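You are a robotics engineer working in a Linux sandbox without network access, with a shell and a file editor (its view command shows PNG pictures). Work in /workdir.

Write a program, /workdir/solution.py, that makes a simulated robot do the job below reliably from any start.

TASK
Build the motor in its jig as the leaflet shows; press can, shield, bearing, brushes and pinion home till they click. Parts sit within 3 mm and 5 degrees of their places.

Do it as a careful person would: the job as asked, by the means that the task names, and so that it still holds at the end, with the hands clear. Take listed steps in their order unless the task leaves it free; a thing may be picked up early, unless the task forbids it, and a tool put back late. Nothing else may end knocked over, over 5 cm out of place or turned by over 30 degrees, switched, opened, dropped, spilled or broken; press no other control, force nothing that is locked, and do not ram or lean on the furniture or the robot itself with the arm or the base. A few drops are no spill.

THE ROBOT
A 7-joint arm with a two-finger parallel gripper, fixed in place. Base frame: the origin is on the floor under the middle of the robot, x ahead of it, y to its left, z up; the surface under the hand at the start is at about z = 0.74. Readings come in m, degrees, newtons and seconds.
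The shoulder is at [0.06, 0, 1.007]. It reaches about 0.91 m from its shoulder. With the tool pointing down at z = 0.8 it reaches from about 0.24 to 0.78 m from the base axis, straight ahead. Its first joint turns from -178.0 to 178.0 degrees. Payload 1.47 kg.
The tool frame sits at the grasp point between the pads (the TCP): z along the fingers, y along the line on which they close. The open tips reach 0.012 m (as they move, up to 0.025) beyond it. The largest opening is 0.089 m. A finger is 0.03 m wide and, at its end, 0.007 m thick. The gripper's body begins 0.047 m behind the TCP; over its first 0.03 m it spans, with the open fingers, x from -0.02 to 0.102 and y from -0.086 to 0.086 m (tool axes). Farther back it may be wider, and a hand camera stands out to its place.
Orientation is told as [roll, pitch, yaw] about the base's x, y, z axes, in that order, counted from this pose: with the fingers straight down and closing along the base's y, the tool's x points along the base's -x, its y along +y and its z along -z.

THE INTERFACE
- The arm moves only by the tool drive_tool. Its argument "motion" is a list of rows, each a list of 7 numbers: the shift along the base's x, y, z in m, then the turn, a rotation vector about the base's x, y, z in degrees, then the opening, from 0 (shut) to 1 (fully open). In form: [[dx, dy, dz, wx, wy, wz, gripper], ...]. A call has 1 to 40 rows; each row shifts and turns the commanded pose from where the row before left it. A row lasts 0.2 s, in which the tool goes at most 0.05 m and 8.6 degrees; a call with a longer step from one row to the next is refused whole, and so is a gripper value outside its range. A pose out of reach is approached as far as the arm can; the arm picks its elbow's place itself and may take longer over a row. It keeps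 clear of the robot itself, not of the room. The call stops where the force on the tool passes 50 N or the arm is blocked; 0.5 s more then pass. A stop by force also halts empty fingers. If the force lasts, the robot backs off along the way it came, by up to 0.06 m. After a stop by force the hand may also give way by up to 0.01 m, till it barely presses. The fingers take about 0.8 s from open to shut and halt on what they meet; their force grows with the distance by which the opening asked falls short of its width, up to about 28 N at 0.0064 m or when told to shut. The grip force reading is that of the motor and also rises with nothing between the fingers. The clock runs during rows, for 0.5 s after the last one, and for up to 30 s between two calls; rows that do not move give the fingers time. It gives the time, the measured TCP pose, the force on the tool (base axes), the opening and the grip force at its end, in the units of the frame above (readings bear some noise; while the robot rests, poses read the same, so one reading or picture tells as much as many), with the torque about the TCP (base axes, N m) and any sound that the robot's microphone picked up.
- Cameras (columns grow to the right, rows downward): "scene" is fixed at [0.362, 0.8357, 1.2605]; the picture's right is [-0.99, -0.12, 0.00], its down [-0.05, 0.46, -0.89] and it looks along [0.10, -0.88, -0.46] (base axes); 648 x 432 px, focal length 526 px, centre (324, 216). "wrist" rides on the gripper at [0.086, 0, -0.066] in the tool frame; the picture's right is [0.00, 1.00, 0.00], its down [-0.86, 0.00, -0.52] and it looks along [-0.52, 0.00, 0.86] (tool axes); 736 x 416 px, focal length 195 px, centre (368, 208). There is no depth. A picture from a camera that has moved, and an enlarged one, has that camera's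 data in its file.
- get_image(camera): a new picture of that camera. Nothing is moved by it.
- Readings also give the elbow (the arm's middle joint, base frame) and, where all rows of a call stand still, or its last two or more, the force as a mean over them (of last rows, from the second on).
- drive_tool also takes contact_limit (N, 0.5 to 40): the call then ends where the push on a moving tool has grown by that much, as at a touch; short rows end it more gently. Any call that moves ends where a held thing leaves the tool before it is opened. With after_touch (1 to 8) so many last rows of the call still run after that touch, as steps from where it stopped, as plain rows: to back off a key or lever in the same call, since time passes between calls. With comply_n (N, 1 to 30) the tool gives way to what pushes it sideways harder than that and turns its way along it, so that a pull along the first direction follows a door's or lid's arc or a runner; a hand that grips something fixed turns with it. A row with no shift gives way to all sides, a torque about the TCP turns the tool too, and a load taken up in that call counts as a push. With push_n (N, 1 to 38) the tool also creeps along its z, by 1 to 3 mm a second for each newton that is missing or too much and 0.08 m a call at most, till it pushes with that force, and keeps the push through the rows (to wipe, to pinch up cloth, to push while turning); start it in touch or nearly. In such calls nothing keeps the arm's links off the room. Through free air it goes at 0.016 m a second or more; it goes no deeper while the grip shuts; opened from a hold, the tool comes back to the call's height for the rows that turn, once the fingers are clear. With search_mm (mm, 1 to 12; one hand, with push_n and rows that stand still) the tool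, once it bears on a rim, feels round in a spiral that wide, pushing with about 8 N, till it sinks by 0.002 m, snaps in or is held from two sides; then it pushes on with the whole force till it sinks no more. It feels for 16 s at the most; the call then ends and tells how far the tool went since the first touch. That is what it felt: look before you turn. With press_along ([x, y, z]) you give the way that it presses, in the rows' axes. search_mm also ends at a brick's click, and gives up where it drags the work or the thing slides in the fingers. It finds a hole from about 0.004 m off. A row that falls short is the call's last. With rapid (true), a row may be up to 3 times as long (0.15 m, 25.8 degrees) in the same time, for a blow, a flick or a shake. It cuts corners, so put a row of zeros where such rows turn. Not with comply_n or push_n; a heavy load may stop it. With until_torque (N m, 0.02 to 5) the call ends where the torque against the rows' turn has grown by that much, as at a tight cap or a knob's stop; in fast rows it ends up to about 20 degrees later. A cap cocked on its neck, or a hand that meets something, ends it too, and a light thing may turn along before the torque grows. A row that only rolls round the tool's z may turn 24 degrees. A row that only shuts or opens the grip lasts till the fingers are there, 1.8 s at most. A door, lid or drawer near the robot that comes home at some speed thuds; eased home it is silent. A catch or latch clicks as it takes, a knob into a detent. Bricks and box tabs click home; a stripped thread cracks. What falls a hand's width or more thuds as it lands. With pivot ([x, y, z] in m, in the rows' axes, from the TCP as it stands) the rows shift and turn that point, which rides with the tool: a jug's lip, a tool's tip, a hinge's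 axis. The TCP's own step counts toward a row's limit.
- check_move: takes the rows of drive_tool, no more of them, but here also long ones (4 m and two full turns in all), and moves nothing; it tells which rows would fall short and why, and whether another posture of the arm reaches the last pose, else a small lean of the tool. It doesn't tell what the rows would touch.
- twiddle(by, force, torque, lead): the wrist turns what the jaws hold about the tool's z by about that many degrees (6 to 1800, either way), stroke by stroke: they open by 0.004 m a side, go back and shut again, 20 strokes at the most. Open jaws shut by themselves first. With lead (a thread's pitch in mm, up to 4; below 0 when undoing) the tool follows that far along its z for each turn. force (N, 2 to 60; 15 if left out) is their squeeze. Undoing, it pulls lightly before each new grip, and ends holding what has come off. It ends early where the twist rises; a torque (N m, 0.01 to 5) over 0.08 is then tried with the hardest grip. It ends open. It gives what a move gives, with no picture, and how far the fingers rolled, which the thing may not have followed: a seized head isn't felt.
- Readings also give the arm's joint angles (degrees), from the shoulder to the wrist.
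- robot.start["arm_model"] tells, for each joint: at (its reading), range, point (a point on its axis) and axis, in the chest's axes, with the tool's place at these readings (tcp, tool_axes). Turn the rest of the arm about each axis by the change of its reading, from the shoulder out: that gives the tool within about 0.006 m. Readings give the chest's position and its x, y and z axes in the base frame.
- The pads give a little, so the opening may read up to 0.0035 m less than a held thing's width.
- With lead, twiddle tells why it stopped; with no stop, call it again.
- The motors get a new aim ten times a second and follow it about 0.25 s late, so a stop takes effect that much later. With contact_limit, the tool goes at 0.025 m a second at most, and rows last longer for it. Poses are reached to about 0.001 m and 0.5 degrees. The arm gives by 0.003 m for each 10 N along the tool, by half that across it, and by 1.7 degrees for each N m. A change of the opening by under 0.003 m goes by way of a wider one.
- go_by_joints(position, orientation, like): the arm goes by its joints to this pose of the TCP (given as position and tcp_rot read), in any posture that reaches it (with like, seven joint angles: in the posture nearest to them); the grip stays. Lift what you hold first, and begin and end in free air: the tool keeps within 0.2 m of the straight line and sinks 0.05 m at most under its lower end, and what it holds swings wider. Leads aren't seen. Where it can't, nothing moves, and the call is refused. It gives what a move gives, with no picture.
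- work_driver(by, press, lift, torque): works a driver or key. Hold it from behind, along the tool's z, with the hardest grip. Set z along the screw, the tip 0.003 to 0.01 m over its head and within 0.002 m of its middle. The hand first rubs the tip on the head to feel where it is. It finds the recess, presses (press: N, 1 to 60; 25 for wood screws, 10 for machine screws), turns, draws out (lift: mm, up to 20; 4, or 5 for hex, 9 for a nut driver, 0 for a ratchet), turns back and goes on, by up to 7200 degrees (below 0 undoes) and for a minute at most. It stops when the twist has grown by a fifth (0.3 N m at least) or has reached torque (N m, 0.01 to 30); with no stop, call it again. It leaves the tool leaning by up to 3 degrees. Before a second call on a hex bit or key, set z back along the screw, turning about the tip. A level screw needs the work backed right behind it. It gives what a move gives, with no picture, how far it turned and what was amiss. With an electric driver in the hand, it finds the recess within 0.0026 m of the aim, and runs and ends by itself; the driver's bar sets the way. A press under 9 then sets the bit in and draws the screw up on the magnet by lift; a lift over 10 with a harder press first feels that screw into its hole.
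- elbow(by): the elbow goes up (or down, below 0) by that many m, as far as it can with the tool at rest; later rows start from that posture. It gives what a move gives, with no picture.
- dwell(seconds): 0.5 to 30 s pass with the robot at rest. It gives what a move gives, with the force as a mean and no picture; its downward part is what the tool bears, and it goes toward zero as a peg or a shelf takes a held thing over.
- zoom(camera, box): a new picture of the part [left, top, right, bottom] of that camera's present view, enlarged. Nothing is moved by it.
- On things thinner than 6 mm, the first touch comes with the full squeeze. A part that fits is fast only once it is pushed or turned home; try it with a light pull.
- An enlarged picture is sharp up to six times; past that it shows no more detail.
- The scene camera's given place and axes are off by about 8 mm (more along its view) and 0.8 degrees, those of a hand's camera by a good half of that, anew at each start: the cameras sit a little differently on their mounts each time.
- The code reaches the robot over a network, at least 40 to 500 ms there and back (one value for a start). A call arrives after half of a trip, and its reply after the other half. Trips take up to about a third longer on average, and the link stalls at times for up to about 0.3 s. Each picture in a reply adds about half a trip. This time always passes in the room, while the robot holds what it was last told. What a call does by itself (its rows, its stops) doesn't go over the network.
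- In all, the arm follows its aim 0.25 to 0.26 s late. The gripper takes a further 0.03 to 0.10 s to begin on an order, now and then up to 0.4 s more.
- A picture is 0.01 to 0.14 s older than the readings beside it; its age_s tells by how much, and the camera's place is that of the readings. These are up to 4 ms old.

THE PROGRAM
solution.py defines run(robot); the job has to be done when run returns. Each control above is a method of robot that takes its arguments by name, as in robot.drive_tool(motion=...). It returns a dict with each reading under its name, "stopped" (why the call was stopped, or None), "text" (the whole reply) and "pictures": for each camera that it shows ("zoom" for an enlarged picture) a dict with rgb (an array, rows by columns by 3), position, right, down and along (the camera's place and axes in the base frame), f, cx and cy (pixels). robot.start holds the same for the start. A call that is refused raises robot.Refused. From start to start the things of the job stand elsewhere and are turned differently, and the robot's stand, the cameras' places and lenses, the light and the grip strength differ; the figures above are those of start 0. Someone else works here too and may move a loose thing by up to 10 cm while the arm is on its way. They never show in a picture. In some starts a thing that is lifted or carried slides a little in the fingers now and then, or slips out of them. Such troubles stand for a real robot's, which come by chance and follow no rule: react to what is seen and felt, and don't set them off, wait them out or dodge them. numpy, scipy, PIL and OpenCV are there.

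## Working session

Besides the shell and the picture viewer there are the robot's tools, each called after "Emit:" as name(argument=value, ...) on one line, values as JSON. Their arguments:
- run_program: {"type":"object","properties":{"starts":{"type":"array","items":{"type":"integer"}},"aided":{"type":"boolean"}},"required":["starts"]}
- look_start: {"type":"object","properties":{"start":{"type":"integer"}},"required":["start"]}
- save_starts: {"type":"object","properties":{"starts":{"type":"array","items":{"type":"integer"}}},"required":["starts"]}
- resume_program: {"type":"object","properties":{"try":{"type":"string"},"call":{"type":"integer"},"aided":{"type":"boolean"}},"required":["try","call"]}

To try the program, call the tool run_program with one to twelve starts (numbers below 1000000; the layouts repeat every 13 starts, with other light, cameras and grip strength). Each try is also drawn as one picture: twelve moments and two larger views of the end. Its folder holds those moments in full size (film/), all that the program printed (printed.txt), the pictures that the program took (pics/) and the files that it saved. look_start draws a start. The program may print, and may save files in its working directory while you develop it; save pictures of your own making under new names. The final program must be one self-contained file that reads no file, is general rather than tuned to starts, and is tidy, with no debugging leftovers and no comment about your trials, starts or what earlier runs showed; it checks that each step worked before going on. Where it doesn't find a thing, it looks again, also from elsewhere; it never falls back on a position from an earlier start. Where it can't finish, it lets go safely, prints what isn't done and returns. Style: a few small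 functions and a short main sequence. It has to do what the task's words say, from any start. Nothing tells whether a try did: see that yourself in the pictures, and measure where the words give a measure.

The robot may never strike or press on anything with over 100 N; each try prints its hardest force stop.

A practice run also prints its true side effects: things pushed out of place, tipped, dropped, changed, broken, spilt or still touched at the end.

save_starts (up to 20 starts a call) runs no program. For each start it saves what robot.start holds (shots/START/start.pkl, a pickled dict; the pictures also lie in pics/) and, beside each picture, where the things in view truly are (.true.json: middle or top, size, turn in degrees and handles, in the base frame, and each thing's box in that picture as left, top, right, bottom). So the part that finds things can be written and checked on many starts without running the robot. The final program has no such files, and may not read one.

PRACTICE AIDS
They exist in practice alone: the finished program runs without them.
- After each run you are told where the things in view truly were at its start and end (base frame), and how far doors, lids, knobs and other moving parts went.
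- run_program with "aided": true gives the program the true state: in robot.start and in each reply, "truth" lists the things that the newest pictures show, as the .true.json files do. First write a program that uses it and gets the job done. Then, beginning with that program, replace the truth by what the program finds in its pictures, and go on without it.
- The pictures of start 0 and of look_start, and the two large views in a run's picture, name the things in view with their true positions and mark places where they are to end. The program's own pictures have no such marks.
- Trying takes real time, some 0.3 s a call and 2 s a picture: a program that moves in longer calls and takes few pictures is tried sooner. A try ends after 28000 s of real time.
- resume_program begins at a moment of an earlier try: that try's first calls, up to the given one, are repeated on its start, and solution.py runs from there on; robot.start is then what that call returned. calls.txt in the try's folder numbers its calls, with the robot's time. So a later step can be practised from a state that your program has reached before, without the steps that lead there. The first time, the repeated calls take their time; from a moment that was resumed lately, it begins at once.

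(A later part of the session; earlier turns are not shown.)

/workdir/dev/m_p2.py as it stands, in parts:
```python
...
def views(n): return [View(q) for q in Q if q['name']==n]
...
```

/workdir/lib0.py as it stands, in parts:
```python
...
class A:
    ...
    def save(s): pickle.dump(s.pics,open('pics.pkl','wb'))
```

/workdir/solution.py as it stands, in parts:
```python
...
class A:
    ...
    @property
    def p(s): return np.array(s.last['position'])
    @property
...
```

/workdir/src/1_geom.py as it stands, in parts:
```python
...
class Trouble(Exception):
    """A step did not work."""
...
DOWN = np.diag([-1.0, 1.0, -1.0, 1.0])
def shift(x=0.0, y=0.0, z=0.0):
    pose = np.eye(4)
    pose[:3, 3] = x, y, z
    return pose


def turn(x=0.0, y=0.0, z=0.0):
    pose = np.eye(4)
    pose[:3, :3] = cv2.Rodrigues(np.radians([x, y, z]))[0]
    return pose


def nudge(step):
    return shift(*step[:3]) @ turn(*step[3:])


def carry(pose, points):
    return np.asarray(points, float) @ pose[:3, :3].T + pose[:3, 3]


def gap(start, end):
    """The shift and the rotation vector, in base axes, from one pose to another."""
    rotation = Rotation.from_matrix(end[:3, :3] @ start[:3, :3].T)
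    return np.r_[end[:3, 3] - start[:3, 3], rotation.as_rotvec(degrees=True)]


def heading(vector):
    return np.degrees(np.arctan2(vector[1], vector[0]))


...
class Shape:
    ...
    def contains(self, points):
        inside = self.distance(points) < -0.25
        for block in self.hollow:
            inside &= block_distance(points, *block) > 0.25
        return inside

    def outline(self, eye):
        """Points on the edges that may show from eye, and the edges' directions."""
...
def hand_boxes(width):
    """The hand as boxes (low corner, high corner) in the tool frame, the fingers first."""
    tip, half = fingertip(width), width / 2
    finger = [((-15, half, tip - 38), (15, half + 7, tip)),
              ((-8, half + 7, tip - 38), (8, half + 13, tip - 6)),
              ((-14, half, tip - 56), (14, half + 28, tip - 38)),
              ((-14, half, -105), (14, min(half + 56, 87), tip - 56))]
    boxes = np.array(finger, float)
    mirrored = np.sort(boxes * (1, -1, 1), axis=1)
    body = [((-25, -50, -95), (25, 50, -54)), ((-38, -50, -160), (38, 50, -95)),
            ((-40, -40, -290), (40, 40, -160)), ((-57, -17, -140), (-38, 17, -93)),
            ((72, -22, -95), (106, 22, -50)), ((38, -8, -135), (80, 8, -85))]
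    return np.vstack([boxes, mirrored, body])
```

View /workdir/pics/o.png

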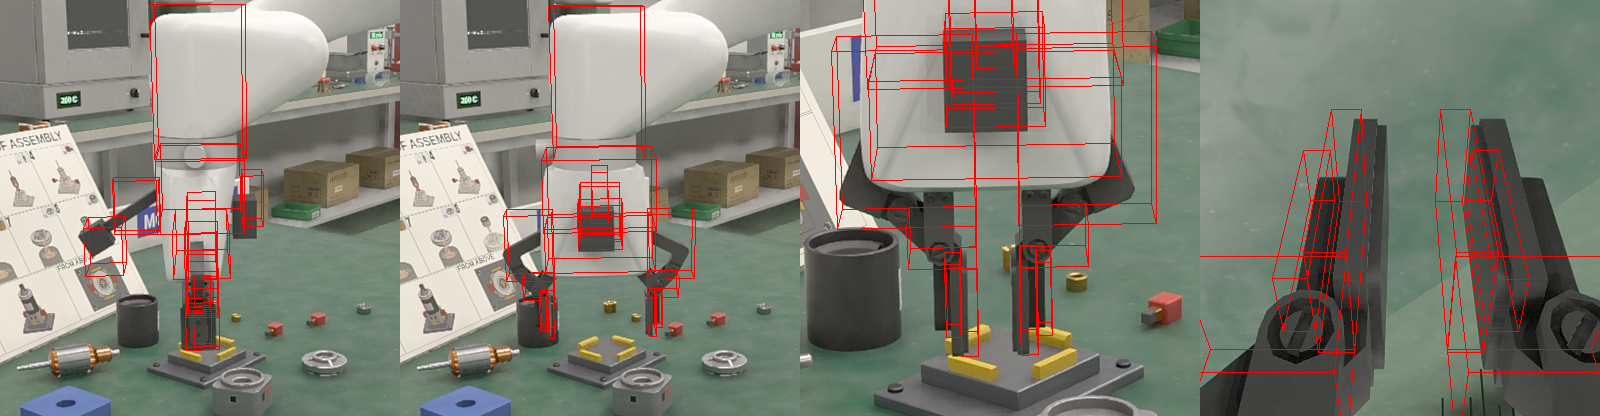

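```bash
cd /workdir; sed -i 's/((-57, -17, -140), (-38, 17, -93)),/((-57, -17, -135), (-25, 17, -74)),/; s/((72, -22, -95), (106, 22, -50)), ((38, -8, -135), (80, 8, -85))\]/((76, -20, -100), (110, 20, -50)), ((38, -8, -135), (80, 8, -88))]/' src/1_geom.py
cat > src/2_vision.py <<'E'


# ---------------------------------------------------------------- vision

ON_BENCH = (30, 30, 0.1, 0.15, 0.15, 30)
ANYHOW = (30, 30, 30, 10, 10, 10)
RAY = np.cumsum(np.linspace(0.6, 3.6, 56))


def pick_pixels(image, pixels, interpolation=cv2.INTER_LINEAR):
    pixels = pixels.astype(np.float32)
    return cv2.remap(image, pixels[..., 0], pixels[..., 1], interpolation,
                     borderMode=cv2.BORDER_REPLICATE)


def edge_field(image):
    """At each pixel a vector at twice the angle of the edge's normal, of length 0 to 1."""
    dx, dy = (cv2.Sobel(image, cv2.CV_32F, *order, scale=0.125) for order in ((1, 0), (0, 1)))
    field = np.dstack([(dx * dx - dy * dy).sum(2), 2 * (dx * dy).sum(2)])
    field = cv2.GaussianBlur(field, (0, 0), 0.7)
    size = np.sqrt(norm(field, axis=2, keepdims=True)) + 1e-3
    return field / (size * (size + 2 + 2 * np.median(size)))


def doubled(normals):
    return np.c_[normals[:, 0] ** 2 - normals[:, 1] ** 2, 2 * normals[:, 0] * normals[:, 1]]


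def stencil(pixels, values, size):
    """A small picture that holds the values at the pixels."""
    kernel = np.zeros((size[1], size[0], values.shape[1]), np.float32)
    column, row = np.round(pixels).astype(int).T
    np.add.at(kernel, (row, column), values / len(values))
    return kernel


class View:
    """A picture from the hand's camera, with the camera's pose and the hand's."""

    def __init__(self, picture, mount, tool, width):
        self.rgb, self.f = picture["rgb"], picture["f"]
        self.centre = np.array([picture["cx"], picture["cy"]]) - 0.5
        self.size = np.array(self.rgb.shape[1::-1])
        self.given = shift(*1000 * np.array(picture["position"]))
        axes = np.array([picture["right"], picture["down"], picture["along"]]).T
        self.given[:3, :3] = Rotation.from_matrix(axes).as_matrix()
        self.pose, self.tool, self.width = self.given @ mount, tool, width
        self.tone = 16 * np.sqrt(self.rgb.astype(np.float32) + 4)
        self.smooth = cv2.GaussianBlur(self.tone, (0, 0), 0.8)
        self.field = edge_field(self.smooth)

    def project(self, points, pose=None):
        local = carry(inv(self.pose if pose is None else pose), points)
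        return self.f * local[..., :2] / local[..., 2:].clip(1) + self.centre

    def ground(self, pixels, z):
        """Where the rays through these pixels meet the level z."""
        rays = np.c_[(pixels - self.centre) / self.f, np.ones(len(pixels))] @ self.pose[:3, :3].T
        return self.pose[:3, 3] + rays * ((z - self.pose[2, 3]) / rays[:, 2:].clip(None, -0.05))

    def clear_of_fingers(self, points):
        eye, local = carry(inv(self.tool), self.pose[:3, 3]), carry(inv(self.tool), points)
        boxes = hand_boxes(self.width)[:8, :, None] + np.array([-0.6, 0.6])[:, None, None]
        cuts = (boxes - eye) / (local - eye + 1e-9)
        enter, leave = cuts.min(1).max(2), cuts.max(1).min(2)
        return ~((enter < leave) & (enter < 1) & (leave > 0)).any(0)

    def shows(self, points, blockers=()):
        """Which points are in the picture and hidden by no finger and no (shape, pose)."""
        pixels = self.project(points)
        seen = ((pixels > 4) & (pixels < self.size - 5)).all(1) & self.clear_of_fingers(points)
        ways = self.pose[:3, 3] - points
        ways /= norm(ways, axis=1)[:, None]
        for shape, pose in blockers:
            rays = points[seen, None] + RAY[:, None] * ways[seen, None]
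            seen[seen] = ~shape.contains(carry(inv(pose), rays)).any(1)
        return seen

    def edges(self, shape, pose, blockers=()):
        """The shape's visible edge points, in its own frame, and their normals in the picture."""
        points, ways = shape.outline(carry(inv(pose), self.pose[:3, 3]))
        along = self.project(carry(pose, points + ways)) - self.project(carry(pose, points))
        normals = along[:, ::-1] * (-1, 1) / (norm(along, axis=1)[:, None] + 1e-9)
        seen = self.shows(carry(pose, points), [(shape, pose), *blockers])
        return points[seen], normals[seen]

    def support(self, shape, pose, blockers=()):
        """How well the picture bears out each visible edge point, from -1 to 1."""
        points, normals = self.edges(shape, pose, blockers)
        if len(points) == 0:
            return np.zeros(0)
        found = pick_pixels(self.field, self.project(carry(pose, points))[None])[0]
        return (found * doubled(normals)).sum(1)

    def nearest_edges(self, pixels, normals, reach):
        """The distance along each normal to the likeliest edge, and its weight."""
        steps = np.arange(-reach - 1.5, reach + 1.6, 0.5)
        track = pixels[:, None] + steps[:, None] * normals[:, None]
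        along = 1.5 * normals[:, None, ::-1] * (-1, 1)
        profile = sum(pick_pixels(self.smooth, track + k * along, cv2.INTER_CUBIC) for k in (-1, 0, 1))
        slope = norm(profile[:, 2:] - profile[:, :-2], axis=2) / 3
        before, peak, after, steps = slope[:, :-2], slope[:, 1:-1], slope[:, 2:], steps[2:-2]
        weight = (peak >= before) * (peak > after) * (peak > 2) * peak / (peak + 8)
        best = np.arange(len(pixels)), (weight * np.exp(-(steps / reach) ** 2)).argmax(1)
        bend = np.minimum(before - 2 * peak + after, -1e-6)[best]
        return steps[best[1]] + ((before - after)[best] / bend / 4).clip(-0.5, 0.5), weight[best]

    def colours(self, points):
        return pick_pixels(self.rgb, self.project(points)[None])[0].astype(float)


def moved(pose, step, axes):
    return axes @ nudge(step) @ inv(axes) @ pose


def flow(view, points, pose, axes):
    """How the points' pixels change with each of the six steps of a pose in these axes."""
    base = view.project(carry(pose, points))
    return base, np.stack([(view.project(carry(moved(pose, step, axes), points)) - base) * 100
                           for step in np.eye(6) / 100], axis=-1)


def refine(shape, pose, views, axes, slack, blockers=(), reaches=(6, 4, 3, 2, 1.5)):
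    """Pull a pose onto the edges in the views; slack is its leeway along and about the axes."""
    step, stiffness = np.zeros(6), np.diag(np.array(slack, float) ** -2)
    seen = [view.edges(shape, pose, blockers) for view in views]
    for reach in reaches:
        rows = []
        for view, (points, normals) in zip(views, seen):
            if len(points) > 10:
                pixels, change = flow(view, points, moved(pose, step, axes), axes)
                miss, weight = view.nearest_edges(pixels, normals, reach)
                rows.append(np.c_[np.einsum("ni,nij->nj", normals, change), miss,
                                  weight * 100 / len(points)])
        if not rows:
            break
        rows, more = np.vstack(rows), np.zeros(6)
        slopes, miss = rows[:, :6], rows[:, 6]
        for _ in range(5):
            weight = rows[:, 7] / (1 + ((miss - slopes @ more) / max(0.6, reach / 3)) ** 2)
            more = np.linalg.solve(slopes.T @ (slopes * weight[:, None]) + stiffness,
                                   slopes.T @ (weight * miss) - stiffness @ step)
        step += more
    return moved(pose, step, axes)


def score(shape, pose, views, blockers=()):
    support = np.concatenate([view.support(shape, pose, blockers) for view in views])
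    return support.sum() / max(len(support), 40)


def slide(shape, guesses, view, axes, slack, reach, blockers=()):
    """Shift each guess by up to reach mm to where its edges suit best; the best come first."""
    pixel = view.f / norm(guesses[0][:3, 3] - view.pose[:3, 3])
    scale = min(1.0, 50 / (pixel * max(shape.radius, shape.height / 2)))
    span = int(reach * pixel * scale) + 1
    small = cv2.resize(view.smooth, None, fx=scale, fy=scale, interpolation=cv2.INTER_AREA)
    border = span + 2
    field = cv2.copyMakeBorder(cv2.GaussianBlur(edge_field(small), (0, 0), 0.7),
                               *[border] * 4, cv2.BORDER_CONSTANT)
    ranked = []
    for pose in guesses:
        points, normals = view.edges(shape, pose, blockers)
        if len(points) < 15:
            continue
        pixels, change = flow(view, points, pose, axes)
        pixels = (pixels + 0.5) * scale - 0.5 + border
        low, high = pixels.min(0).astype(int), pixels.max(0).astype(int) + 2
        patch = field[low[1] - span:high[1] + span, low[0] - span:high[0] + span]
        fit = cv2.matchTemplate(patch, stencil(pixels - low, doubled(normals), high - low), cv2.TM_CCORR)
        _, best, _, where = cv2.minMaxLoc(fit)
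        leeway = np.array(slack[:3], float)
        step = leeway * (np.linalg.pinv(change.mean(0)[:, :3] * leeway) @ (np.array(where) - span))
        ranked.append((best, shift(*axes[:3, :3] @ step / scale) @ pose))
    return [pose for _, pose in sorted(ranked, key=lambda entry: -entry[0])]


def locate(shape, guesses, views, slack=ON_BENCH, reach=12, blockers=(), axes=None, tries=3):
    """The pose near one of the guesses that suits the views best, and its score."""
    if axes is None:
        axes = shift(*carry(guesses[0], (0, 0, shape.height / 2)))
    best = guesses[0], 0.0
    for start in slide(shape, guesses, views[0], axes, slack, reach, blockers)[:tries]:
        pose = refine(shape, start, views, axes, slack, blockers, (8, 6, 4))
        pose = refine(shape, pose, views, axes, slack, blockers, (4, 3, 2, 1.5))
        best = max(best, (pose, score(shape, pose, views, blockers)), key=lambda entry: entry[1])
    return best


def spun(pose, shape, angles):
    """The pose turned about the upright through the thing's middle by each of the angles."""
    middle = shift(*carry(pose, (0, 0, shape.height / 2)))
    return [moved(pose, (0, 0, 0, 0, 0, angle), middle) for angle in angles]
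E
cat > src/3_arm.py <<'E'


# ---------------------------------------------------------------- arm

FULL_WIDTH = 88.7
JOINT_LOW = np.array([-150, -100, -1, 18, -130, -85, -160])
JOINT_HIGH = np.array([150, 105, 1, 174, 130, 165, 160])


class Chain:
    """The arm's kinematics, with the elbow straight above the line from shoulder to wrist."""

    def __init__(self, start):
        model, chest = start["arm_model"], shift(*1000 * np.array(start["chest position"]))
        chest[:3, :3] = np.array(start["chest axes"]).T
        self.rest = np.array(model["at"])
        self.points = carry(chest, 1000 * np.array(model["point"]))
        self.axes = np.array(model["axis"]) @ chest[:3, :3].T
        tool = shift(*1000 * np.array(model["tcp"]))
        tool[:3, :3] = np.array(model["tool_axes"]).T
        self.tool = chest @ tool

    def forward(self, joints):
        """The tool's pose, and a point on each joint's axis and its direction."""
        link, points, axes = np.eye(4), [], []
        for point, axis, angle in zip(self.points, self.axes, joints - self.rest):
            points.append(link[:3, :3] @ point + link[:3, 3])
            axes.append(link[:3, :3] @ axis)
            joint = turn(*axis * angle)
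            joint[:3, 3] = point - joint[:3, :3] @ point
            link = link @ joint
        return link @ self.tool, np.array(points), np.array(axes)

    def solve(self, pose):
        """Joint angles for a tool pose, or None where it is out of easy reach."""
        wrist = carry(pose, (0, 0, -250))
        joints = np.array([heading(wrist - self.points[0]), 25, 0, 95, 0, 60, 0.0])
        twist = self.forward(joints)[0][:3, :3].T @ pose[:3, :3]
        joints[6] = heading((twist[0, 0] + twist[1, 1], twist[1, 0] - twist[0, 1]))
        for _ in range(25):
            tool, points, axes = self.forward(joints)
            miss = gap(tool, pose) * (1, 1, 1, 5, 5, 5)
            if norm(miss) < 0.5:
                joints[6] = (joints[6] + 180) % 360 - 180
                return joints if ((JOINT_LOW < joints) & (joints < JOINT_HIGH)).all() else None
            slopes = np.r_[np.radians(np.cross(axes, tool[:3, 3] - points)).T, 5 * axes.T]
            slopes[:, 2] = 0
            step = slopes.T @ np.linalg.solve(slopes @ slopes.T + 0.02 * np.eye(6), miss)
            joints += step * min(1, 25 / np.abs(step).max())
        return None


class Arm:
    """Moves the hand, and looks through its camera."""

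    def __init__(self, robot):
        self.robot, self.reading = robot, robot.start
        self.chain = Chain(robot.start)
        self.opening, self.clicks = 1.0, 0
        self.mount = np.eye(4)
        self.lens = View(robot.start["pictures"]["wrist"], self.mount, self.tool, self.width)
        self.camera = inv(self.tool) @ self.lens.given

    @property
    def tool(self):
        pose = shift(*1000 * np.array(self.reading["position"]))
        pose[:3, :3] = Rotation.from_euler("xyz", self.reading["tcp_rot"], degrees=True).as_matrix()
        return pose @ DOWN

    @property
    def width(self):
        return 1000 * self.reading["width"]

    def call(self, control, **arguments):
        try:
            self.reading = getattr(self.robot, control)(**arguments)
        except self.robot.Refused as refusal:
            raise Trouble(f"the robot refused a move: {refusal}")
        self.clicks += "click" in str(self.reading.get("sound", ""))
        return self.reading["stopped"]

    def rows(self, steps, **options):
        """Run steps of (mm, degrees); returns why they were stopped, or None."""
        motion = [[*map(float, step[:3] / 1000), *map(float, step[3:]), self.opening] for step in steps]
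        for first in range(0, len(motion), 40):
            stopped = self.call("drive_tool", motion=motion[first:first + 40], **options)
            if stopped:
                return stopped
        return None

    def drive(self, goal, pace=30, rest=0, **options):
        """Go straight to a tool pose, by pace mm a row at most."""
        way = gap(self.tool, goal)
        count = int(max(norm(way[:3]) / pace, norm(way[3:]) / 7)) + 1
        return self.rows([way / count] * count + [np.zeros(6)] * rest, **options)

    def swing(self, goal):
        """Go to a tool pose by the joints; both ends must be in free air."""
        joints = self.chain.solve(goal)
        if joints is None:
            raise Trouble("a pose is out of reach")
        angles = Rotation.from_matrix((goal @ DOWN)[:3, :3]).as_euler("xyz", degrees=True)
        return self.call("go_by_joints", position=(goal[:3, 3] / 1000).tolist(),
                         orientation=angles.tolist(), like=joints.tolist())

    def grip(self, width):
        self.opening = float(np.clip(width / FULL_WIDTH, 0, 1))
        self.rows([np.zeros(6)] * 2)

    def zoom(self, low, high):
        """An enlarged picture of this part of the camera's view."""
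        half = np.maximum((high - low) / 2, self.lens.size / 12)
        half = np.minimum(half, self.lens.size / 2)
        middle = np.clip((low + high) / 2, half, self.lens.size - half)
        box = np.round([*(middle - half), *(middle + half)]).astype(int).tolist()
        picture = self.robot.zoom(camera="wrist", box=box)["pictures"]["zoom"]
        return View(picture, self.mount, self.tool, self.width)

    def look(self, points, margin):
        """A picture of these points with margin mm round them."""
        camera = self.tool @ self.camera @ self.mount
        pixels = self.lens.project(points, camera)
        spare = margin * self.lens.f / carry(inv(camera), points)[:, 2:].clip(30)
        return self.zoom((pixels - spare).min(0), (pixels + spare).max(0))

    def aimed(self, point, distance, azimuth, slant, off_axis=0):
        """The tool pose whose camera sees a point from this azimuth and slant off the upright."""
        sight = turn(z=azimuth) @ turn(y=slant)
        camera = shift(*point) @ sight @ shift(z=distance) @ turn(y=off_axis) @ turn(x=180) @ turn(z=90)
        return camera @ inv(self.camera)
E
cat > dev/tail_survey.py <<'E'

import pickle
def run(robot):
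    arm=Arm(robot); out=[]
    def keep(v,name): out.append(dict(name=name,rgb=v.rgb,f=v.f,cx=v.centre[0]+.5,cy=v.centre[1]+.5,position=v.given[:3,3]/1000,right=v.given[:3,0],down=v.given[:3,1],along=v.given[:3,2],tool=v.tool,width=v.width))
    print(arm.camera.round(4))
    T={t['name']:np.array(t['centre'])*1000 for t in robot.start['truth']}
    for y in (20,340):
        g=shift(500,y,1040)@turn(y=-12)@turn(z=180)@DOWN
        print(arm.swing(g),arm.reading['joint angles']); arm.drive(g,rest=2)
        keep(arm.zoom(np.array([138,20]),np.array([598,280])),'survey')
    keep(arm.zoom(np.array([0,0]),np.array([736,416])),'wide')
    pickle.dump(out,open('pics.pkl','wb'))
E
cat > build.sh <<'E'
#!/bin/sh
cd /workdir; cat src/[1-9]_*.py "$@" > solution.py
E
chmod +x build.sh; ./build.sh dev/tail_survey.py; python3 - <<'E'
import pickle,numpy as np
import solution as S
class R: start=pickle.load(open('/workdir/shots/3/start.pkl','rb'))
a=S.Arm(R);np.set_printoptions(suppress=True,precision=3)
print(a.aimed((500,0,740),200,0,31.1)); print(a.chain.solve(a.aimed((500,0,740),200,0,31.1)))
E
```

```text
[[  1.     -0.001   0.002 516.759]
 [ -0.001  -1.      0.001   0.549]
 [  0.002  -0.001  -1.    844.656]
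 [  0.      0.      0.      1.   ]]
[  0.047   7.651   0.    129.654   0.085  42.556   0.04 ]
```

Emit:
run_program(starts=[0,1,2,3,4,5,6,7,8,9,11,12], aided=true)

```text
start 0: the program ran to its end; ended at 12 s after 7 calls; force stops 0; side effects: none; picture: runs/007_start0/film.png
truly, at the start (base frame, m): brush end cap middle [0.704, 0.183, 0.76], turned 150.0 degrees; wound armature middle [0.467, 0.084, 0.759], turned 46.0 degrees; brass spacer middle [0.382, 0.28, 0.745], turned -165.0 degrees; motor can middle [0.449, 0.202, 0.77], turned 42.0 degrees; front shield middle [0.574, 0.235, 0.749], turned -38.0 degrees; front bearing middle [0.683, -0.131, 0.745], turned 128.0 degrees; brush cartridge middle [0.568, -0.07, 0.747], turned -30.0 degrees; brush cartridge middle [0.491, -0.025, 0.747], turned -23.0 degrees; motor pinion middle [0.642, 0.107, 0.748], turned 71.0 degrees
truly, at the end (base frame, m): brush end cap middle [0.704, 0.183, 0.76], turned 150.0 degrees; wound armature middle [0.467, 0.084, 0.759], turned 46.0 degrees; brass spacer middle [0.382, 0.28, 0.745], turned -165.0 degrees; motor can middle [0.449, 0.202, 0.77], turned 42.0 degrees; front shield middle [0.574, 0.235, 0.749], turned -38.0 degrees; front bearing middle [0.683, -0.131, 0.745], turned 128.0 degrees; brush cartridge middle [0.568, -0.07, 0.747], turned -30.0 degrees; brush cartridge middle [0.491, -0.025, 0.747], turned -23.0 degrees; motor pinion middle [0.642, 0.107, 0.748], turned 71.0 degrees; armature stand middle [0.54, 0.335, 0.756], turned -90.0 degrees
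[[ 2.000e-04 -8.562e-01 -5.166e-01  8.620e+01]
 [ 1.000e+00  2.000e-04  1.000e-04  0.000e+00]
 [ 0.000e+00 -5.166e-01  8.562e-01 -6.630e+01]
 [ 0.000e+00  0.000e+00  0.000e+00  1.000e+00]]
None [3.5, -16.6, -0.5, 125.4, -1.0, 59.4, 3.2]
None [38.7, 7.4, 2.0, 98.7, -8.8, 64.9, 43.8]

start 1: the program ran to its end; ended at 11 s after 7 calls; force stops 0; side effects: none; picture: runs/007_start1/film.png
truly, at the start (base frame, m): brush end cap middle [0.457, 0.281, 0.76], turned -123.0 degrees; wound armature middle [0.662, 0.245, 0.759], turned -165.0 degrees; brass spacer middle [0.506, -0.155, 0.745], turned 3.0 degrees; motor can middle [0.425, 0.067, 0.77], turned 136.0 degrees; front shield middle [0.675, 0.088, 0.749], turned -140.0 degrees; front bearing middle [0.381, 0.174, 0.745], turned -145.0 degrees; brush cartridge middle [0.607, 0.007, 0.747], turned 13.0 degrees; brush cartridge middle [0.586, -0.087, 0.747], turned -2.0 degrees; motor pinion middle [0.547, 0.045, 0.748], turned 100.0 degrees
truly, at the end (base frame, m): brush end cap middle [0.457, 0.281, 0.76], turned -123.0 degrees; wound armature middle [0.662, 0.245, 0.759], turned -165.0 degrees; brass spacer middle [0.506, -0.155, 0.745], turned 3.0 degrees; motor can middle [0.425, 0.067, 0.77], turned 136.0 degrees; front shield middle [0.675, 0.088, 0.749], turned -140.0 degrees; front bearing middle [0.381, 0.174, 0.745], turned -145.0 degrees; brush cartridge middle [0.607, 0.007, 0.747], turned 13.0 degrees; brush cartridge middle [0.586, -0.087, 0.747], turned -2.0 degrees; motor pinion middle [0.547, 0.045, 0.748], turned 100.0 degrees; armature stand middle [0.54, 0.385, 0.756], turned -90.0 degrees
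[[-0.000e+00 -8.567e-01 -5.158e-01  8.660e+01]
 [ 1.000e+00  0.000e+00 -1.000e-04  0.000e+00]
 [ 1.000e-04 -5.158e-01  8.567e-01 -6.620e+01]
 [ 0.000e+00  0.000e+00  0.000e+00  1.000e+00]]
None [3.0, -17.0, -0.1, 125.9, -0.8, 58.9, 3.2]
None [38.9, 7.6, 1.8, 98.4, -8.9, 65.3, 44.0]

start 2: the program ran to its end; ended at 12 s after 7 calls; force stops 0; side effects: none; picture: runs/007_start2/film.png
truly, at the start (base frame, m): brush end cap middle [0.692, -0.01, 0.76], turned -114.0 degrees; wound armature middle [0.487, 0.035, 0.759], turned 6.0 degrees; brass spacer middle [0.532, 0.259, 0.745], turned 142.0 degrees; motor can middle [0.74, 0.126, 0.77], turned -125.0 degrees; front shield middle [0.73, 0.261, 0.749], turned -64.0 degrees; front bearing middle [0.466, -0.069, 0.745], turned 83.0 degrees; brush cartridge middle [0.62, 0.051, 0.747], turned -10.0 degrees; brush cartridge middle [0.616, -0.052, 0.747], turned -23.0 degrees; motor pinion middle [0.605, -0.002, 0.748], turned 84.0 degrees
truly, at the end (base frame, m): brush end cap middle [0.692, -0.01, 0.76], turned -114.0 degrees; wound armature middle [0.487, 0.035, 0.759], turned 6.0 degrees; brass spacer middle [0.532, 0.259, 0.745], turned 142.0 degrees; motor can middle [0.74, 0.126, 0.77], turned -125.0 degrees; front shield middle [0.73, 0.261, 0.749], turned -64.0 degrees; front bearing middle [0.466, -0.069, 0.745], turned 83.0 degrees; brush cartridge middle [0.62, 0.051, 0.747], turned -10.0 degrees; brush cartridge middle [0.616, -0.052, 0.747], turned -23.0 degrees; motor pinion middle [0.605, -0.002, 0.748], turned 84.0 degrees; armature stand middle [0.59, 0.385, 0.756], turned -90.0 degrees
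[[ 2.000e-04 -8.558e-01 -5.173e-01  8.660e+01]
 [ 1.000e+00  1.000e-03 -1.200e-03  3.000e-01]
 [ 1.500e-03 -5.173e-01  8.558e-01 -6.650e+01]
 [ 0.000e+00  0.000e+00  0.000e+00  1.000e+00]]
None [0.8, -16.7, 2.0, 125.5, -0.3, 59.3, 2.9]
None [39.6, 7.6, 0.8, 98.6, -8.6, 64.9, 43.6]

start 3: the program ran to its end; ended at 10 s after 7 calls; force stops 0; side effects: none; picture: runs/007_start3/film.png
truly, at the start (base frame, m): brush end cap middle [0.548, 0.268, 0.76], turned -108.0 degrees; wound armature middle [0.675, 0.189, 0.759], turned -25.0 degrees; brass spacer middle [0.498, 0.168, 0.745], turned 175.0 degrees; motor can middle [0.738, 0.363, 0.77], turned -126.0 degrees; front shield middle [0.573, -0.111, 0.749], turned -63.0 degrees; front bearing middle [0.709, 0.042, 0.745], turned -167.0 degrees; brush cartridge middle [0.437, 0.063, 0.747], turned -8.0 degrees; brush cartridge middle [0.585, -0.005, 0.747], turned 6.0 degrees; motor pinion middle [0.652, 0.026, 0.748], turned -144.0 degrees; armature stand middle [0.59, 0.385, 0.756], turned -90.0 degrees
truly, at the end (base frame, m): brush end cap middle [0.548, 0.268, 0.76], turned -108.0 degrees; wound armature middle [0.675, 0.189, 0.759], turned -25.0 degrees; brass spacer middle [0.498, 0.168, 0.745], turned 175.0 degrees; motor can middle [0.738, 0.363, 0.77], turned -126.0 degrees; front shield middle [0.573, -0.111, 0.749], turned -63.0 degrees; front bearing middle [0.709, 0.042, 0.745], turned -167.0 degrees; brush cartridge middle [0.437, 0.063, 0.747], turned -8.0 degrees; brush cartridge middle [0.585, -0.005, 0.747], turned 6.0 degrees; motor pinion middle [0.652, 0.026, 0.748], turned -144.0 degrees; armature stand middle [0.59, 0.385, 0.756], turned -90.0 degrees
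[[ 1.000e-03 -8.551e-01 -5.185e-01  8.670e+01]
 [ 1.000e+00  3.000e-04  1.300e-03  4.000e-01]
 [-1.000e-03 -5.185e-01  8.551e-01 -6.640e+01]
 [ 0.000e+00  0.000e+00  0.000e+00  1.000e+00]]
None [3.2, -16.8, -0.4, 125.5, -0.5, 59.3, 3.1]
None [33.5, 7.7, 7.6, 98.4, -9.8, 65.2, 44.5]

start 4: the program ran to its end; ended at 11 s after 7 calls; force stops 0; side effects: none; picture: runs/007_start4/film.png
truly, at the start (base frame, m): brush end cap middle [0.396, 0.269, 0.76], turned -69.0 degrees; wound armature middle [0.412, 0.14, 0.759], turned -166.0 degrees; brass spacer middle [0.584, 0.2, 0.745], turned -120.0 degrees; motor can middle [0.653, 0.226, 0.77], turned 174.0 degrees; front shield middle [0.524, -0.222, 0.749], turned 114.0 degrees; front bearing middle [0.494, 0.201, 0.745], turned -7.0 degrees; brush cartridge middle [0.627, -0.051, 0.747], turned 14.0 degrees; brush cartridge middle [0.525, -0.072, 0.747], turned -11.0 degrees; motor pinion middle [0.737, 0.081, 0.748], turned 55.0 degrees; armature stand middle [0.54, 0.335, 0.756], turned -90.0 degrees
truly, at the end (base frame, m): brush end cap middle [0.396, 0.269, 0.76], turned -69.0 degrees; wound armature middle [0.412, 0.14, 0.759], turned -166.0 degrees; brass spacer middle [0.584, 0.2, 0.745], turned -120.0 degrees; motor can middle [0.653, 0.226, 0.77], turned 174.0 degrees; front shield middle [0.524, -0.222, 0.749], turned 114.0 degrees; front bearing middle [0.494, 0.201, 0.745], turned -7.0 degrees; brush cartridge middle [0.627, -0.051, 0.747], turned 14.0 degrees; brush cartridge middle [0.525, -0.072, 0.747], turned -11.0 degrees; motor pinion middle [0.737, 0.081, 0.748], turned 55.0 degrees; armature stand middle [0.54, 0.335, 0.756], turned -90.0 degrees; leaflet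 middle [0.869, 0.223, 0.873], turned -89.0 degrees
[[ 5.000e-04 -8.566e-01 -5.160e-01  8.660e+01]
 [ 1.000e+00  5.000e-04  2.000e-04  3.000e-01]
 [ 1.000e-04 -5.160e-01  8.566e-01 -6.630e+01]
 [ 0.000e+00  0.000e+00  0.000e+00  1.000e+00]]
None [5.1, -16.7, -2.1, 125.5, -1.2, 59.4, 3.6]
None [38.4, 7.6, 2.3, 98.5, -8.9, 65.0, 43.8]

start 5: the program ran to its end; ended at 10 s after 7 calls; force stops 0; side effects: none; picture: runs/007_start5/film.png
truly, at the start (base frame, m): brush end cap middle [0.393, 0.149, 0.76], turned -163.0 degrees; wound armature middle [0.593, 0.162, 0.778], turned 87.0 degrees; brass spacer middle [0.633, -0.012, 0.745], turned -125.0 degrees; motor can middle [0.765, 0.144, 0.77], turned 72.0 degrees; front shield middle [0.679, -0.162, 0.749], turned 99.0 degrees; front bearing middle [0.502, -0.077, 0.745], turned -31.0 degrees; brush cartridge middle [0.662, 0.037, 0.747], turned 4.0 degrees; brush cartridge middle [0.418, 0.041, 0.747], turned -27.0 degrees; motor pinion middle [0.448, -0.1, 0.748], turned -23.0 degrees
truly, at the end (base frame, m): brush end cap middle [0.393, 0.149, 0.76], turned -163.0 degrees; wound armature middle [0.593, 0.162, 0.778], turned 87.0 degrees; brass spacer middle [0.633, -0.012, 0.745], turned -125.0 degrees; motor can middle [0.765, 0.144, 0.77], turned 72.0 degrees; front shield middle [0.679, -0.162, 0.749], turned 99.0 degrees; front bearing middle [0.502, -0.077, 0.745], turned -31.0 degrees; brush cartridge middle [0.662, 0.037, 0.747], turned 4.0 degrees; brush cartridge middle [0.418, 0.041, 0.747], turned -27.0 degrees; motor pinion middle [0.448, -0.1, 0.748], turned -23.0 degrees; armature stand middle [0.59, 0.385, 0.756], turned -90.0 degrees
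[[ 1.500e-03 -8.559e-01 -5.171e-01  8.640e+01]
 [ 1.000e+00  1.700e-03  0.000e+00  2.000e-01]
 [ 9.000e-04 -5.171e-01  8.559e-01 -6.620e+01]
 [ 0.000e+00  0.000e+00  0.000e+00  1.000e+00]]
None [3.5, -16.8, -0.4, 125.5, -0.9, 59.3, 3.5]
None [39.6, 7.5, 0.9, 98.6, -8.7, 64.9, 43.6]

start 6: the program ran to its end; ended at 10 s after 7 calls; force stops 0; side effects: none; picture: runs/007_start6/film.png
truly, at the start (base frame, m): brush end cap middle [0.649, 0.271, 0.76], turned -86.0 degrees; wound armature middle [0.674, 0.591, 0.759], turned -162.0 degrees; brass spacer middle [0.419, 0.284, 0.745], turned 50.0 degrees; motor can middle [0.596, 0.414, 0.77], turned -122.0 degrees; front shield middle [0.402, 0.104, 0.749], turned -138.0 degrees; front bearing middle [0.438, 0.332, 0.745], turned 103.0 degrees; brush cartridge middle [0.51, 0.19, 0.747], turned -7.0 degrees; brush cartridge middle [0.511, 0.066, 0.747], turned 4.0 degrees; motor pinion middle [0.388, 0.346, 0.748], turned 157.0 degrees; armature stand middle [0.54, 0.535, 0.756], turned -90.0 degrees
truly, at the end (base frame, m): brush end cap middle [0.649, 0.271, 0.76], turned -86.0 degrees; wound armature middle [0.674, 0.591, 0.759], turned -162.0 degrees; brass spacer middle [0.419, 0.284, 0.745], turned 50.0 degrees; motor can middle [0.596, 0.414, 0.77], turned -122.0 degrees; front shield middle [0.402, 0.104, 0.749], turned -138.0 degrees; front bearing middle [0.438, 0.332, 0.745], turned 103.0 degrees; brush cartridge middle [0.51, 0.19, 0.747], turned -7.0 degrees; brush cartridge middle [0.511, 0.066, 0.747], turned 4.0 degrees; motor pinion middle [0.388, 0.346, 0.748], turned 157.0 degrees; armature stand middle [0.54, 0.535, 0.756], turned -90.0 degrees; leaflet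 middle [0.875, 0.2, 0.873], turned -95.0 degrees
[[ 1.000e-03 -8.558e-01 -5.173e-01  8.620e+01]
 [ 1.000e+00  9.000e-04  5.000e-04  0.000e+00]
 [ 0.000e+00 -5.173e-01  8.558e-01 -6.620e+01]
 [ 0.000e+00  0.000e+00  0.000e+00  1.000e+00]]
None [5.5, -16.9, -2.3, 125.7, -1.7, 59.0, 3.8]
None [38.8, 7.8, 2.1, 98.2, -8.8, 65.3, 44.0]

start 7: the program ran to its end; ended at 10 s after 7 calls; force stops 0; side effects: none; picture: runs/007_start7/film.png
truly, at the start (base frame, m): brush end cap middle [0.443, 0.261, 0.76], turned -125.0 degrees; wound armature middle [0.59, 0.342, 0.759], turned -43.0 degrees; brass spacer middle [0.67, -0.012, 0.745], turned 16.0 degrees; motor can middle [0.735, 0.329, 0.77], turned 138.0 degrees; front shield middle [0.476, 0.152, 0.749], turned 74.0 degrees; front bearing middle [0.734, -0.083, 0.745], turned 144.0 degrees; brush cartridge middle [0.526, 0.061, 0.747], turned 32.0 degrees; brush cartridge middle [0.442, 0.05, 0.747], turned -30.0 degrees; motor pinion middle [0.682, 0.164, 0.748], turned 8.0 degrees
truly, at the end (base frame, m): brush end cap middle [0.443, 0.261, 0.76], turned -125.0 degrees; wound armature middle [0.59, 0.342, 0.759], turned -43.0 degrees; brass spacer middle [0.67, -0.012, 0.745], turned 16.0 degrees; motor can middle [0.735, 0.329, 0.77], turned 138.0 degrees; front shield middle [0.476, 0.152, 0.749], turned 74.0 degrees; front bearing middle [0.734, -0.083, 0.745], turned 144.0 degrees; brush cartridge middle [0.526, 0.061, 0.747], turned 32.0 degrees; brush cartridge middle [0.442, 0.05, 0.747], turned -30.0 degrees; motor pinion middle [0.682, 0.164, 0.748], turned 8.0 degrees; armature stand middle [0.59, 0.435, 0.756], turned -90.0 degrees
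[[ 8.000e-04 -8.561e-01 -5.168e-01  8.430e+01]
 [ 1.000e+00  2.000e-04  1.200e-03  2.000e-01]
 [-9.000e-04 -5.168e-01  8.561e-01 -6.270e+01]
 [ 0.000e+00  0.000e+00  0.000e+00  1.000e+00]]
None [4.0, -16.8, -1.0, 125.5, -1.0, 59.3, 3.6]
None [40.0, 7.4, 0.6, 98.5, -8.6, 65.0, 43.4]

start 8: the program ran to its end; ended at 11 s after 7 calls; force stops 0; side effects: none; picture: runs/007_start8/film.png
truly, at the start (base frame, m): brush end cap middle [0.42, 0.236, 0.76], turned 106.0 degrees; wound armature middle [0.328, 0.356, 0.759], turned -49.0 degrees; brass spacer middle [0.647, 0.28, 0.745], turned -53.0 degrees; motor can middle [0.694, 0.141, 0.77], turned -99.0 degrees; front shield middle [0.628, -0.024, 0.749], turned -35.0 degrees; front bearing middle [0.455, 0.107, 0.745], turned -55.0 degrees; brush cartridge middle [0.381, 0.135, 0.747], turned -26.0 degrees; brush cartridge middle [0.554, 0.079, 0.747], turned -16.0 degrees; motor pinion middle [0.575, -0.102, 0.748], turned -170.0 degrees; armature stand middle [0.54, 0.435, 0.756], turned -90.0 degrees
truly, at the end (base frame, m): brush end cap middle [0.42, 0.236, 0.76], turned 106.0 degrees; wound armature middle [0.328, 0.356, 0.759], turned -49.0 degrees; brass spacer middle [0.647, 0.28, 0.745], turned -53.0 degrees; motor can middle [0.694, 0.141, 0.77], turned -99.0 degrees; front shield middle [0.628, -0.024, 0.749], turned -35.0 degrees; front bearing middle [0.455, 0.107, 0.745], turned -55.0 degrees; brush cartridge middle [0.381, 0.135, 0.747], turned -26.0 degrees; brush cartridge middle [0.554, 0.079, 0.747], turned -16.0 degrees; motor pinion middle [0.575, -0.102, 0.748], turned -170.0 degrees; armature stand middle [0.54, 0.435, 0.756], turned -90.0 degrees
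[[-2.000e-04 -8.568e-01 -5.157e-01  8.660e+01]
 [ 1.000e+00 -8.000e-04  9.000e-04  3.000e-01]
 [-1.200e-03 -5.157e-01  8.568e-01 -6.660e+01]
 [ 0.000e+00  0.000e+00  0.000e+00  1.000e+00]]
None [3.2, -16.8, -0.2, 125.5, -0.9, 59.4, 3.2]
None [39.6, 7.7, 1.0, 98.3, -8.7, 65.3, 43.7]

start 9: the program ran to its end; ended at 9 s after 7 calls; force stops 0; side effects: none; picture: runs/007_start9/film.png
truly, at the start (base frame, m): brush end cap middle [0.675, 0.322, 0.76], turned 169.0 degrees; wound armature middle [0.799, 0.411, 0.759], turned -81.0 degrees; brass spacer middle [0.579, -0.012, 0.745], turned 7.0 degrees; motor can middle [0.514, 0.263, 0.77], turned -172.0 degrees; front shield middle [0.806, 0.135, 0.749], turned -63.0 degrees; front bearing middle [0.417, 0.168, 0.745], turned -8.0 degrees; brush cartridge middle [0.723, 0.209, 0.747], turned 30.0 degrees; brush cartridge middle [0.498, 0.018, 0.747], turned 34.0 degrees; motor pinion middle [0.549, 0.162, 0.748], turned -26.0 degrees
truly, at the end (base frame, m): brush end cap middle [0.675, 0.322, 0.76], turned 169.0 degrees; wound armature middle [0.799, 0.411, 0.759], turned -81.0 degrees; brass spacer middle [0.579, -0.012, 0.745], turned 7.0 degrees; motor can middle [0.514, 0.263, 0.77], turned -172.0 degrees; front shield middle [0.806, 0.135, 0.749], turned -63.0 degrees; front bearing middle [0.417, 0.168, 0.745], turned -8.0 degrees; brush cartridge middle [0.723, 0.209, 0.747], turned 30.0 degrees; brush cartridge middle [0.498, 0.018, 0.747], turned 34.0 degrees; motor pinion middle [0.549, 0.162, 0.748], turned -26.0 degrees; armature stand middle [0.64, 0.435, 0.756], turned -90.0 degrees
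[[ 3.000e-04 -8.553e-01 -5.182e-01  8.640e+01]
 [ 1.000e+00  2.000e-04  2.000e-04  0.000e+00]
 [-0.000e+00 -5.182e-01  8.553e-01 -6.620e+01]
 [ 0.000e+00  0.000e+00  0.000e+00  1.000e+00]]
None [0.8, -16.9, 2.0, 125.7, -0.3, 59.1, 2.8]
None [39.2, 7.9, 1.8, 98.0, -9.2, 65.6, 44.3]

start 11: the program ran to its end; ended at 9 s after 7 calls; force stops 0; side effects: none; picture: runs/007_start11/film.png
truly, at the start (base frame, m): brush end cap middle [0.406, 0.1, 0.76], turned 171.0 degrees; wound armature middle [0.685, 0.473, 0.759], turned -1.0 degrees; brass spacer middle [0.546, 0.447, 0.745], turned -148.0 degrees; motor can middle [0.685, 0.33, 0.77], turned 17.0 degrees; front shield middle [0.623, 0.1, 0.749], turned 81.0 degrees; front bearing middle [0.6, 0.002, 0.745], turned 12.0 degrees; brush cartridge middle [0.402, 0.296, 0.747], turned 45.0 degrees; brush cartridge middle [0.413, 0.182, 0.747], turned -41.0 degrees; motor pinion middle [0.47, 0.232, 0.748], turned 100.0 degrees; armature stand middle [0.54, 0.535, 0.756], turned -90.0 degrees
truly, at the end (base frame, m): brush end cap middle [0.406, 0.1, 0.76], turned 171.0 degrees; wound armature middle [0.685, 0.473, 0.759], turned -1.0 degrees; brass spacer middle [0.546, 0.447, 0.745], turned -148.0 degrees; motor can middle [0.685, 0.33, 0.77], turned 17.0 degrees; front shield middle [0.623, 0.1, 0.749], turned 81.0 degrees; front bearing middle [0.6, 0.002, 0.745], turned 12.0 degrees; brush cartridge middle [0.402, 0.296, 0.747], turned 45.0 degrees; brush cartridge middle [0.413, 0.182, 0.747], turned -41.0 degrees; motor pinion middle [0.47, 0.232, 0.748], turned 100.0 degrees; armature stand middle [0.54, 0.535, 0.756], turned -90.0 degrees; leaflet middle [0.858,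 0.316, 0.873], turned -97.0 degrees
[[-7.000e-04 -8.563e-01 -5.165e-01  8.660e+01]
 [ 1.000e+00 -1.000e-03  3.000e-04 -3.000e-01]
 [-8.000e-04 -5.165e-01  8.563e-01 -6.610e+01]
 [ 0.000e+00  0.000e+00  0.000e+00  1.000e+00]]
None [3.1, -16.9, -0.3, 125.7, -0.8, 59.2, 3.4]
None [39.5, 7.8, 1.3, 98.2, -8.7, 65.3, 43.6]

start 12: the program ran to its end; ended at 11 s after 7 calls; force stops 0; side effects: none; picture: runs/007_start12/film.png
truly, at the start (base frame, m): brush end cap middle [0.462, 0.334, 0.76], turned -98.0 degrees; wound armature middle [0.652, 0.25, 0.759], turned 93.0 degrees; brass spacer middle [0.669, 0.089, 0.745], turned -69.0 degrees; motor can middle [0.712, 0.387, 0.77], turned 140.0 degrees; front shield middle [0.71, 0.165, 0.749], turned -116.0 degrees; front bearing middle [0.277, 0.131, 0.745], turned -58.0 degrees; brush cartridge middle [0.505, 0.063, 0.747], turned -20.0 degrees; brush cartridge middle [0.48, -0.013, 0.747], turned 0.0 degrees; motor pinion middle [0.549, 0.089, 0.748], turned 24.0 degrees; armature stand middle [0.54, 0.435, 0.756], turned -90.0 degrees
truly, at the end (base frame, m): brush end cap middle [0.462, 0.334, 0.76], turned -98.0 degrees; wound armature middle [0.652, 0.25, 0.759], turned 93.0 degrees; brass spacer middle [0.669, 0.089, 0.745], turned -69.0 degrees; motor can middle [0.712, 0.387, 0.77], turned 140.0 degrees; front shield middle [0.71, 0.165, 0.749], turned -116.0 degrees; front bearing middle [0.277, 0.131, 0.745], turned -58.0 degrees; brush cartridge middle [0.505, 0.063, 0.747], turned -20.0 degrees; brush cartridge middle [0.48, -0.013, 0.747], turned 0.0 degrees; motor pinion middle [0.549, 0.089, 0.748], turned 24.0 degrees; armature stand middle [0.54, 0.435,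 0.756], turned -90.0 degrees; leaflet middle [0.887, 0.237, 0.873], turned -88.0 degrees
[[-1.200e-03 -8.565e-01 -5.161e-01  8.640e+01]
 [ 1.000e+00 -1.200e-03 -4.000e-04  3.000e-01]
 [-3.000e-04 -5.161e-01  8.565e-01 -6.630e+01]
 [ 0.000e+00  0.000e+00  0.000e+00  1.000e+00]]
None [2.8, -16.8, 0.0, 125.6, -0.6, 59.1, 3.0]
None [33.2, 7.7, 7.9, 98.5, -9.8, 65.2, 44.5]
```

```bash
cd /workdir; ls runs; cat runs/*_start9/printed.txt; python3 - <<'E'
from PIL import Image
import pickle,glob
W=Image.new('RGB',(736*2,416*3))
for k,s in enumerate((2,5,9)):
    P=pickle.load(open(sorted(glob.glob(f'runs/*_start{s}/pics.pkl'))[-1],'rb'))
    for j in range(2): W.paste(Image.fromarray(P[j]['rgb']),(736*j,416*k))
W.save('pics/o.png')
E
```

```text
002_start0
003_start0
004_start1
005_start10
006_start10
007_start0
007_start1
007_start11
007_start12
007_start2
007_start3
007_start4
007_start5
007_start6
007_start7
007_start8
007_start9
[[ 3.000e-04 -8.553e-01 -5.182e-01  8.640e+01]
 [ 1.000e+00  2.000e-04  2.000e-04  0.000e+00]
 [-0.000e+00 -5.182e-01  8.553e-01 -6.620e+01]
 [ 0.000e+00  0.000e+00  0.000e+00  1.000e+00]]
None [0.8, -16.9, 2.0, 125.7, -0.3, 59.1, 2.8]
None [39.2, 7.9, 1.8, 98.0, -9.2, 65.6, 44.3]
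```

View /workdir/pics/o.png

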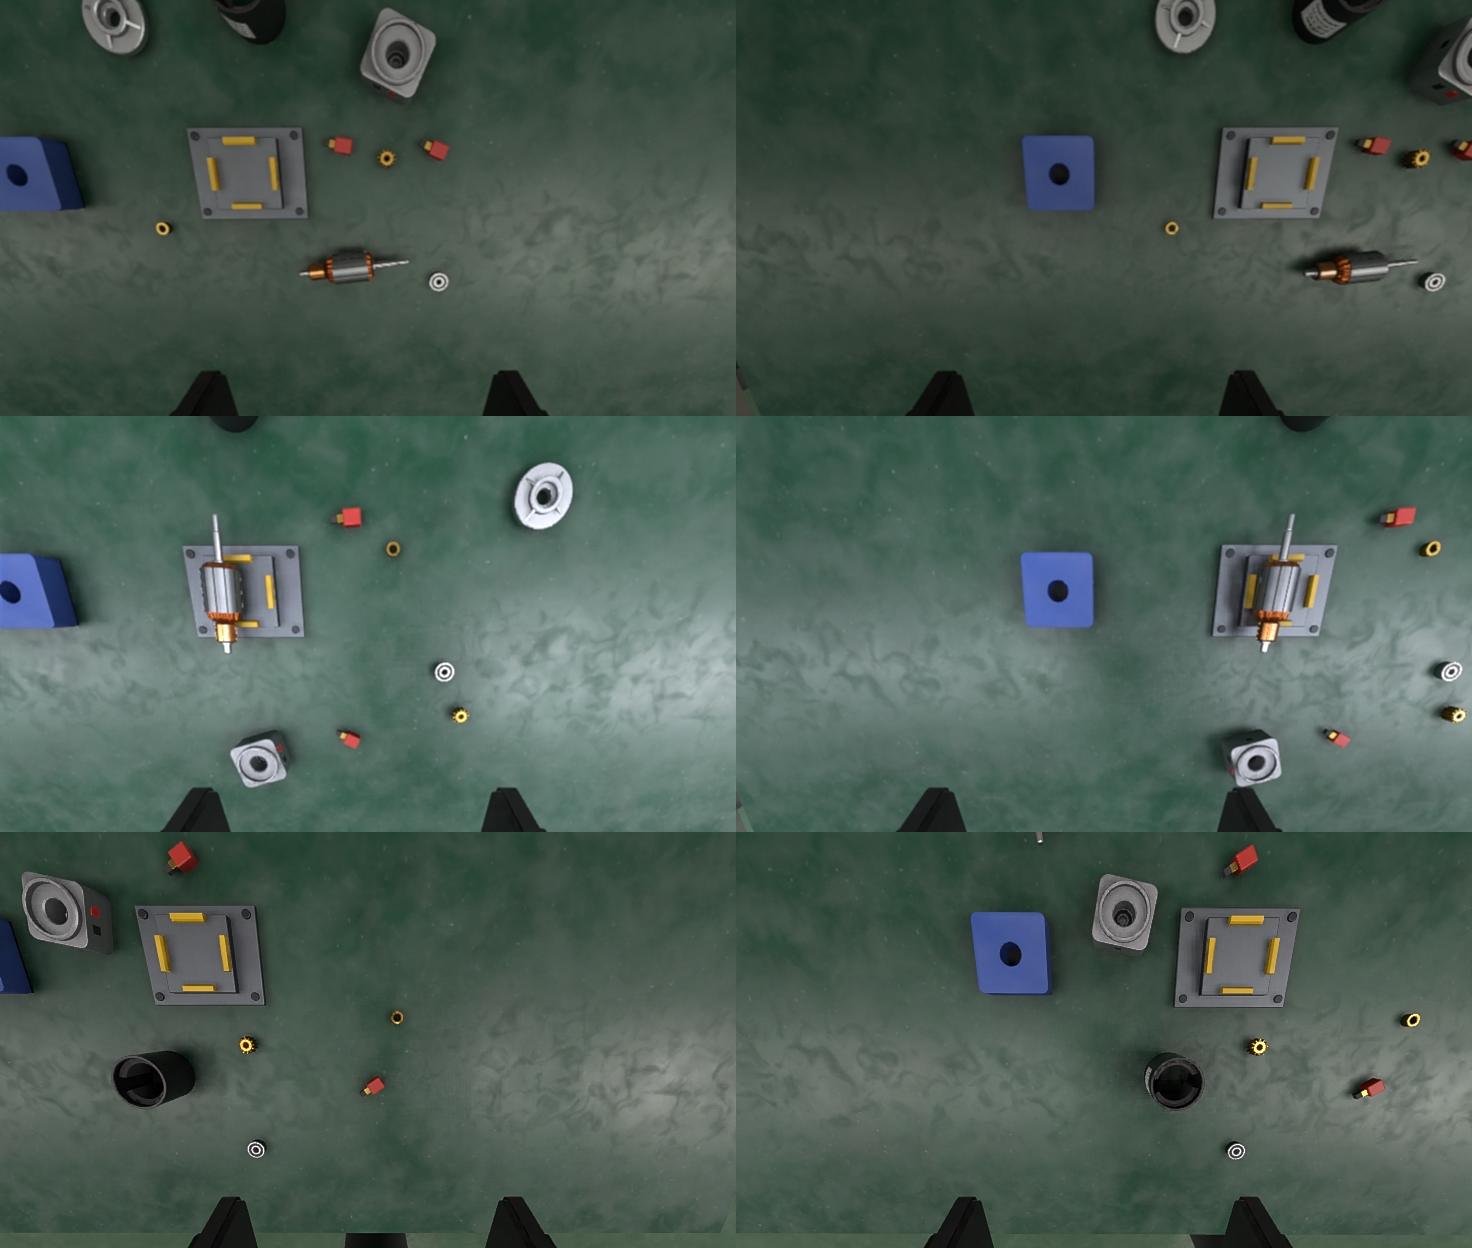

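```bash
cd /workdir
python3 - <<'E'
import pickle,glob,numpy as np
exec(open('src/1_geom.py').read())
np.set_printoptions(suppress=True,precision=2,linewidth=200)
def cam(q):
    T=shift(*1000*np.array(q['position']));T[:3,:3]=Rotation.from_matrix(np.array([q['right'],q['down'],q['along']]).T).as_matrix();return T
for s in (0,3,7,8):
    for q in pickle.load(open(f'runs/007_start{s}/pics.pkl','rb')):
        X=inv(q['tool'])@cam(q);print(s,X[:3,3],Rotation.from_matrix(X[:3,:3]).as_euler('xyz',degrees=True))
A=[]
for q in pickle.load(open(f'runs/006_start10/pics.pkl','rb')):
    T=shift(*q['tcp']*1000);T[:3,:3]=Rotation.from_euler('xyz',q['rot'],degrees=True).as_matrix();X=inv(T@DOWN)@cam(q);A.append(np.r_[X[:3,3],Rotation.from_matrix(X[:3,:3]).as_euler('xyz',degrees=True)])
A=np.array(A);print(A.mean(0),A.std(0))
E
```

```text
0 [ 86.9   -0.03 -66.21] [-31.17   0.02  90.01]
0 [ 86.57  -0.04 -66.25] [-31.17  -0.02  89.94]
0 [ 86.66   0.06 -66.23] [-31.17  -0.02  89.95]
3 [ 85.94   0.03 -66.35] [-31.    -0.02  89.92]
3 [ 86.06  -0.11 -66.26] [-31.06  -0.1   89.94]
3 [ 86.06  -0.01 -66.26] [-31.06  -0.1   89.95]
7 [ 84.08  -0.12 -62.91] [-31.11  -0.09  89.94]
7 [ 84.62  -0.27 -62.37] [-31.13  -0.02  90.03]
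7 [ 84.62  -0.17 -62.37] [-31.13  -0.03  90.03]
8 [ 86.57  -0.46 -66.48] [-31.19  -0.09  89.98]
8 [ 86.41  -0.22 -66.31] [-31.22  -0.09  90.03]
8 [ 86.41  -0.12 -66.31] [-31.23  -0.1   90.04]
[ 86.53   0.05 -66.26 -31.15   0.01  89.97] [0.27 0.26 0.18 0.04 0.03 0.02]
```

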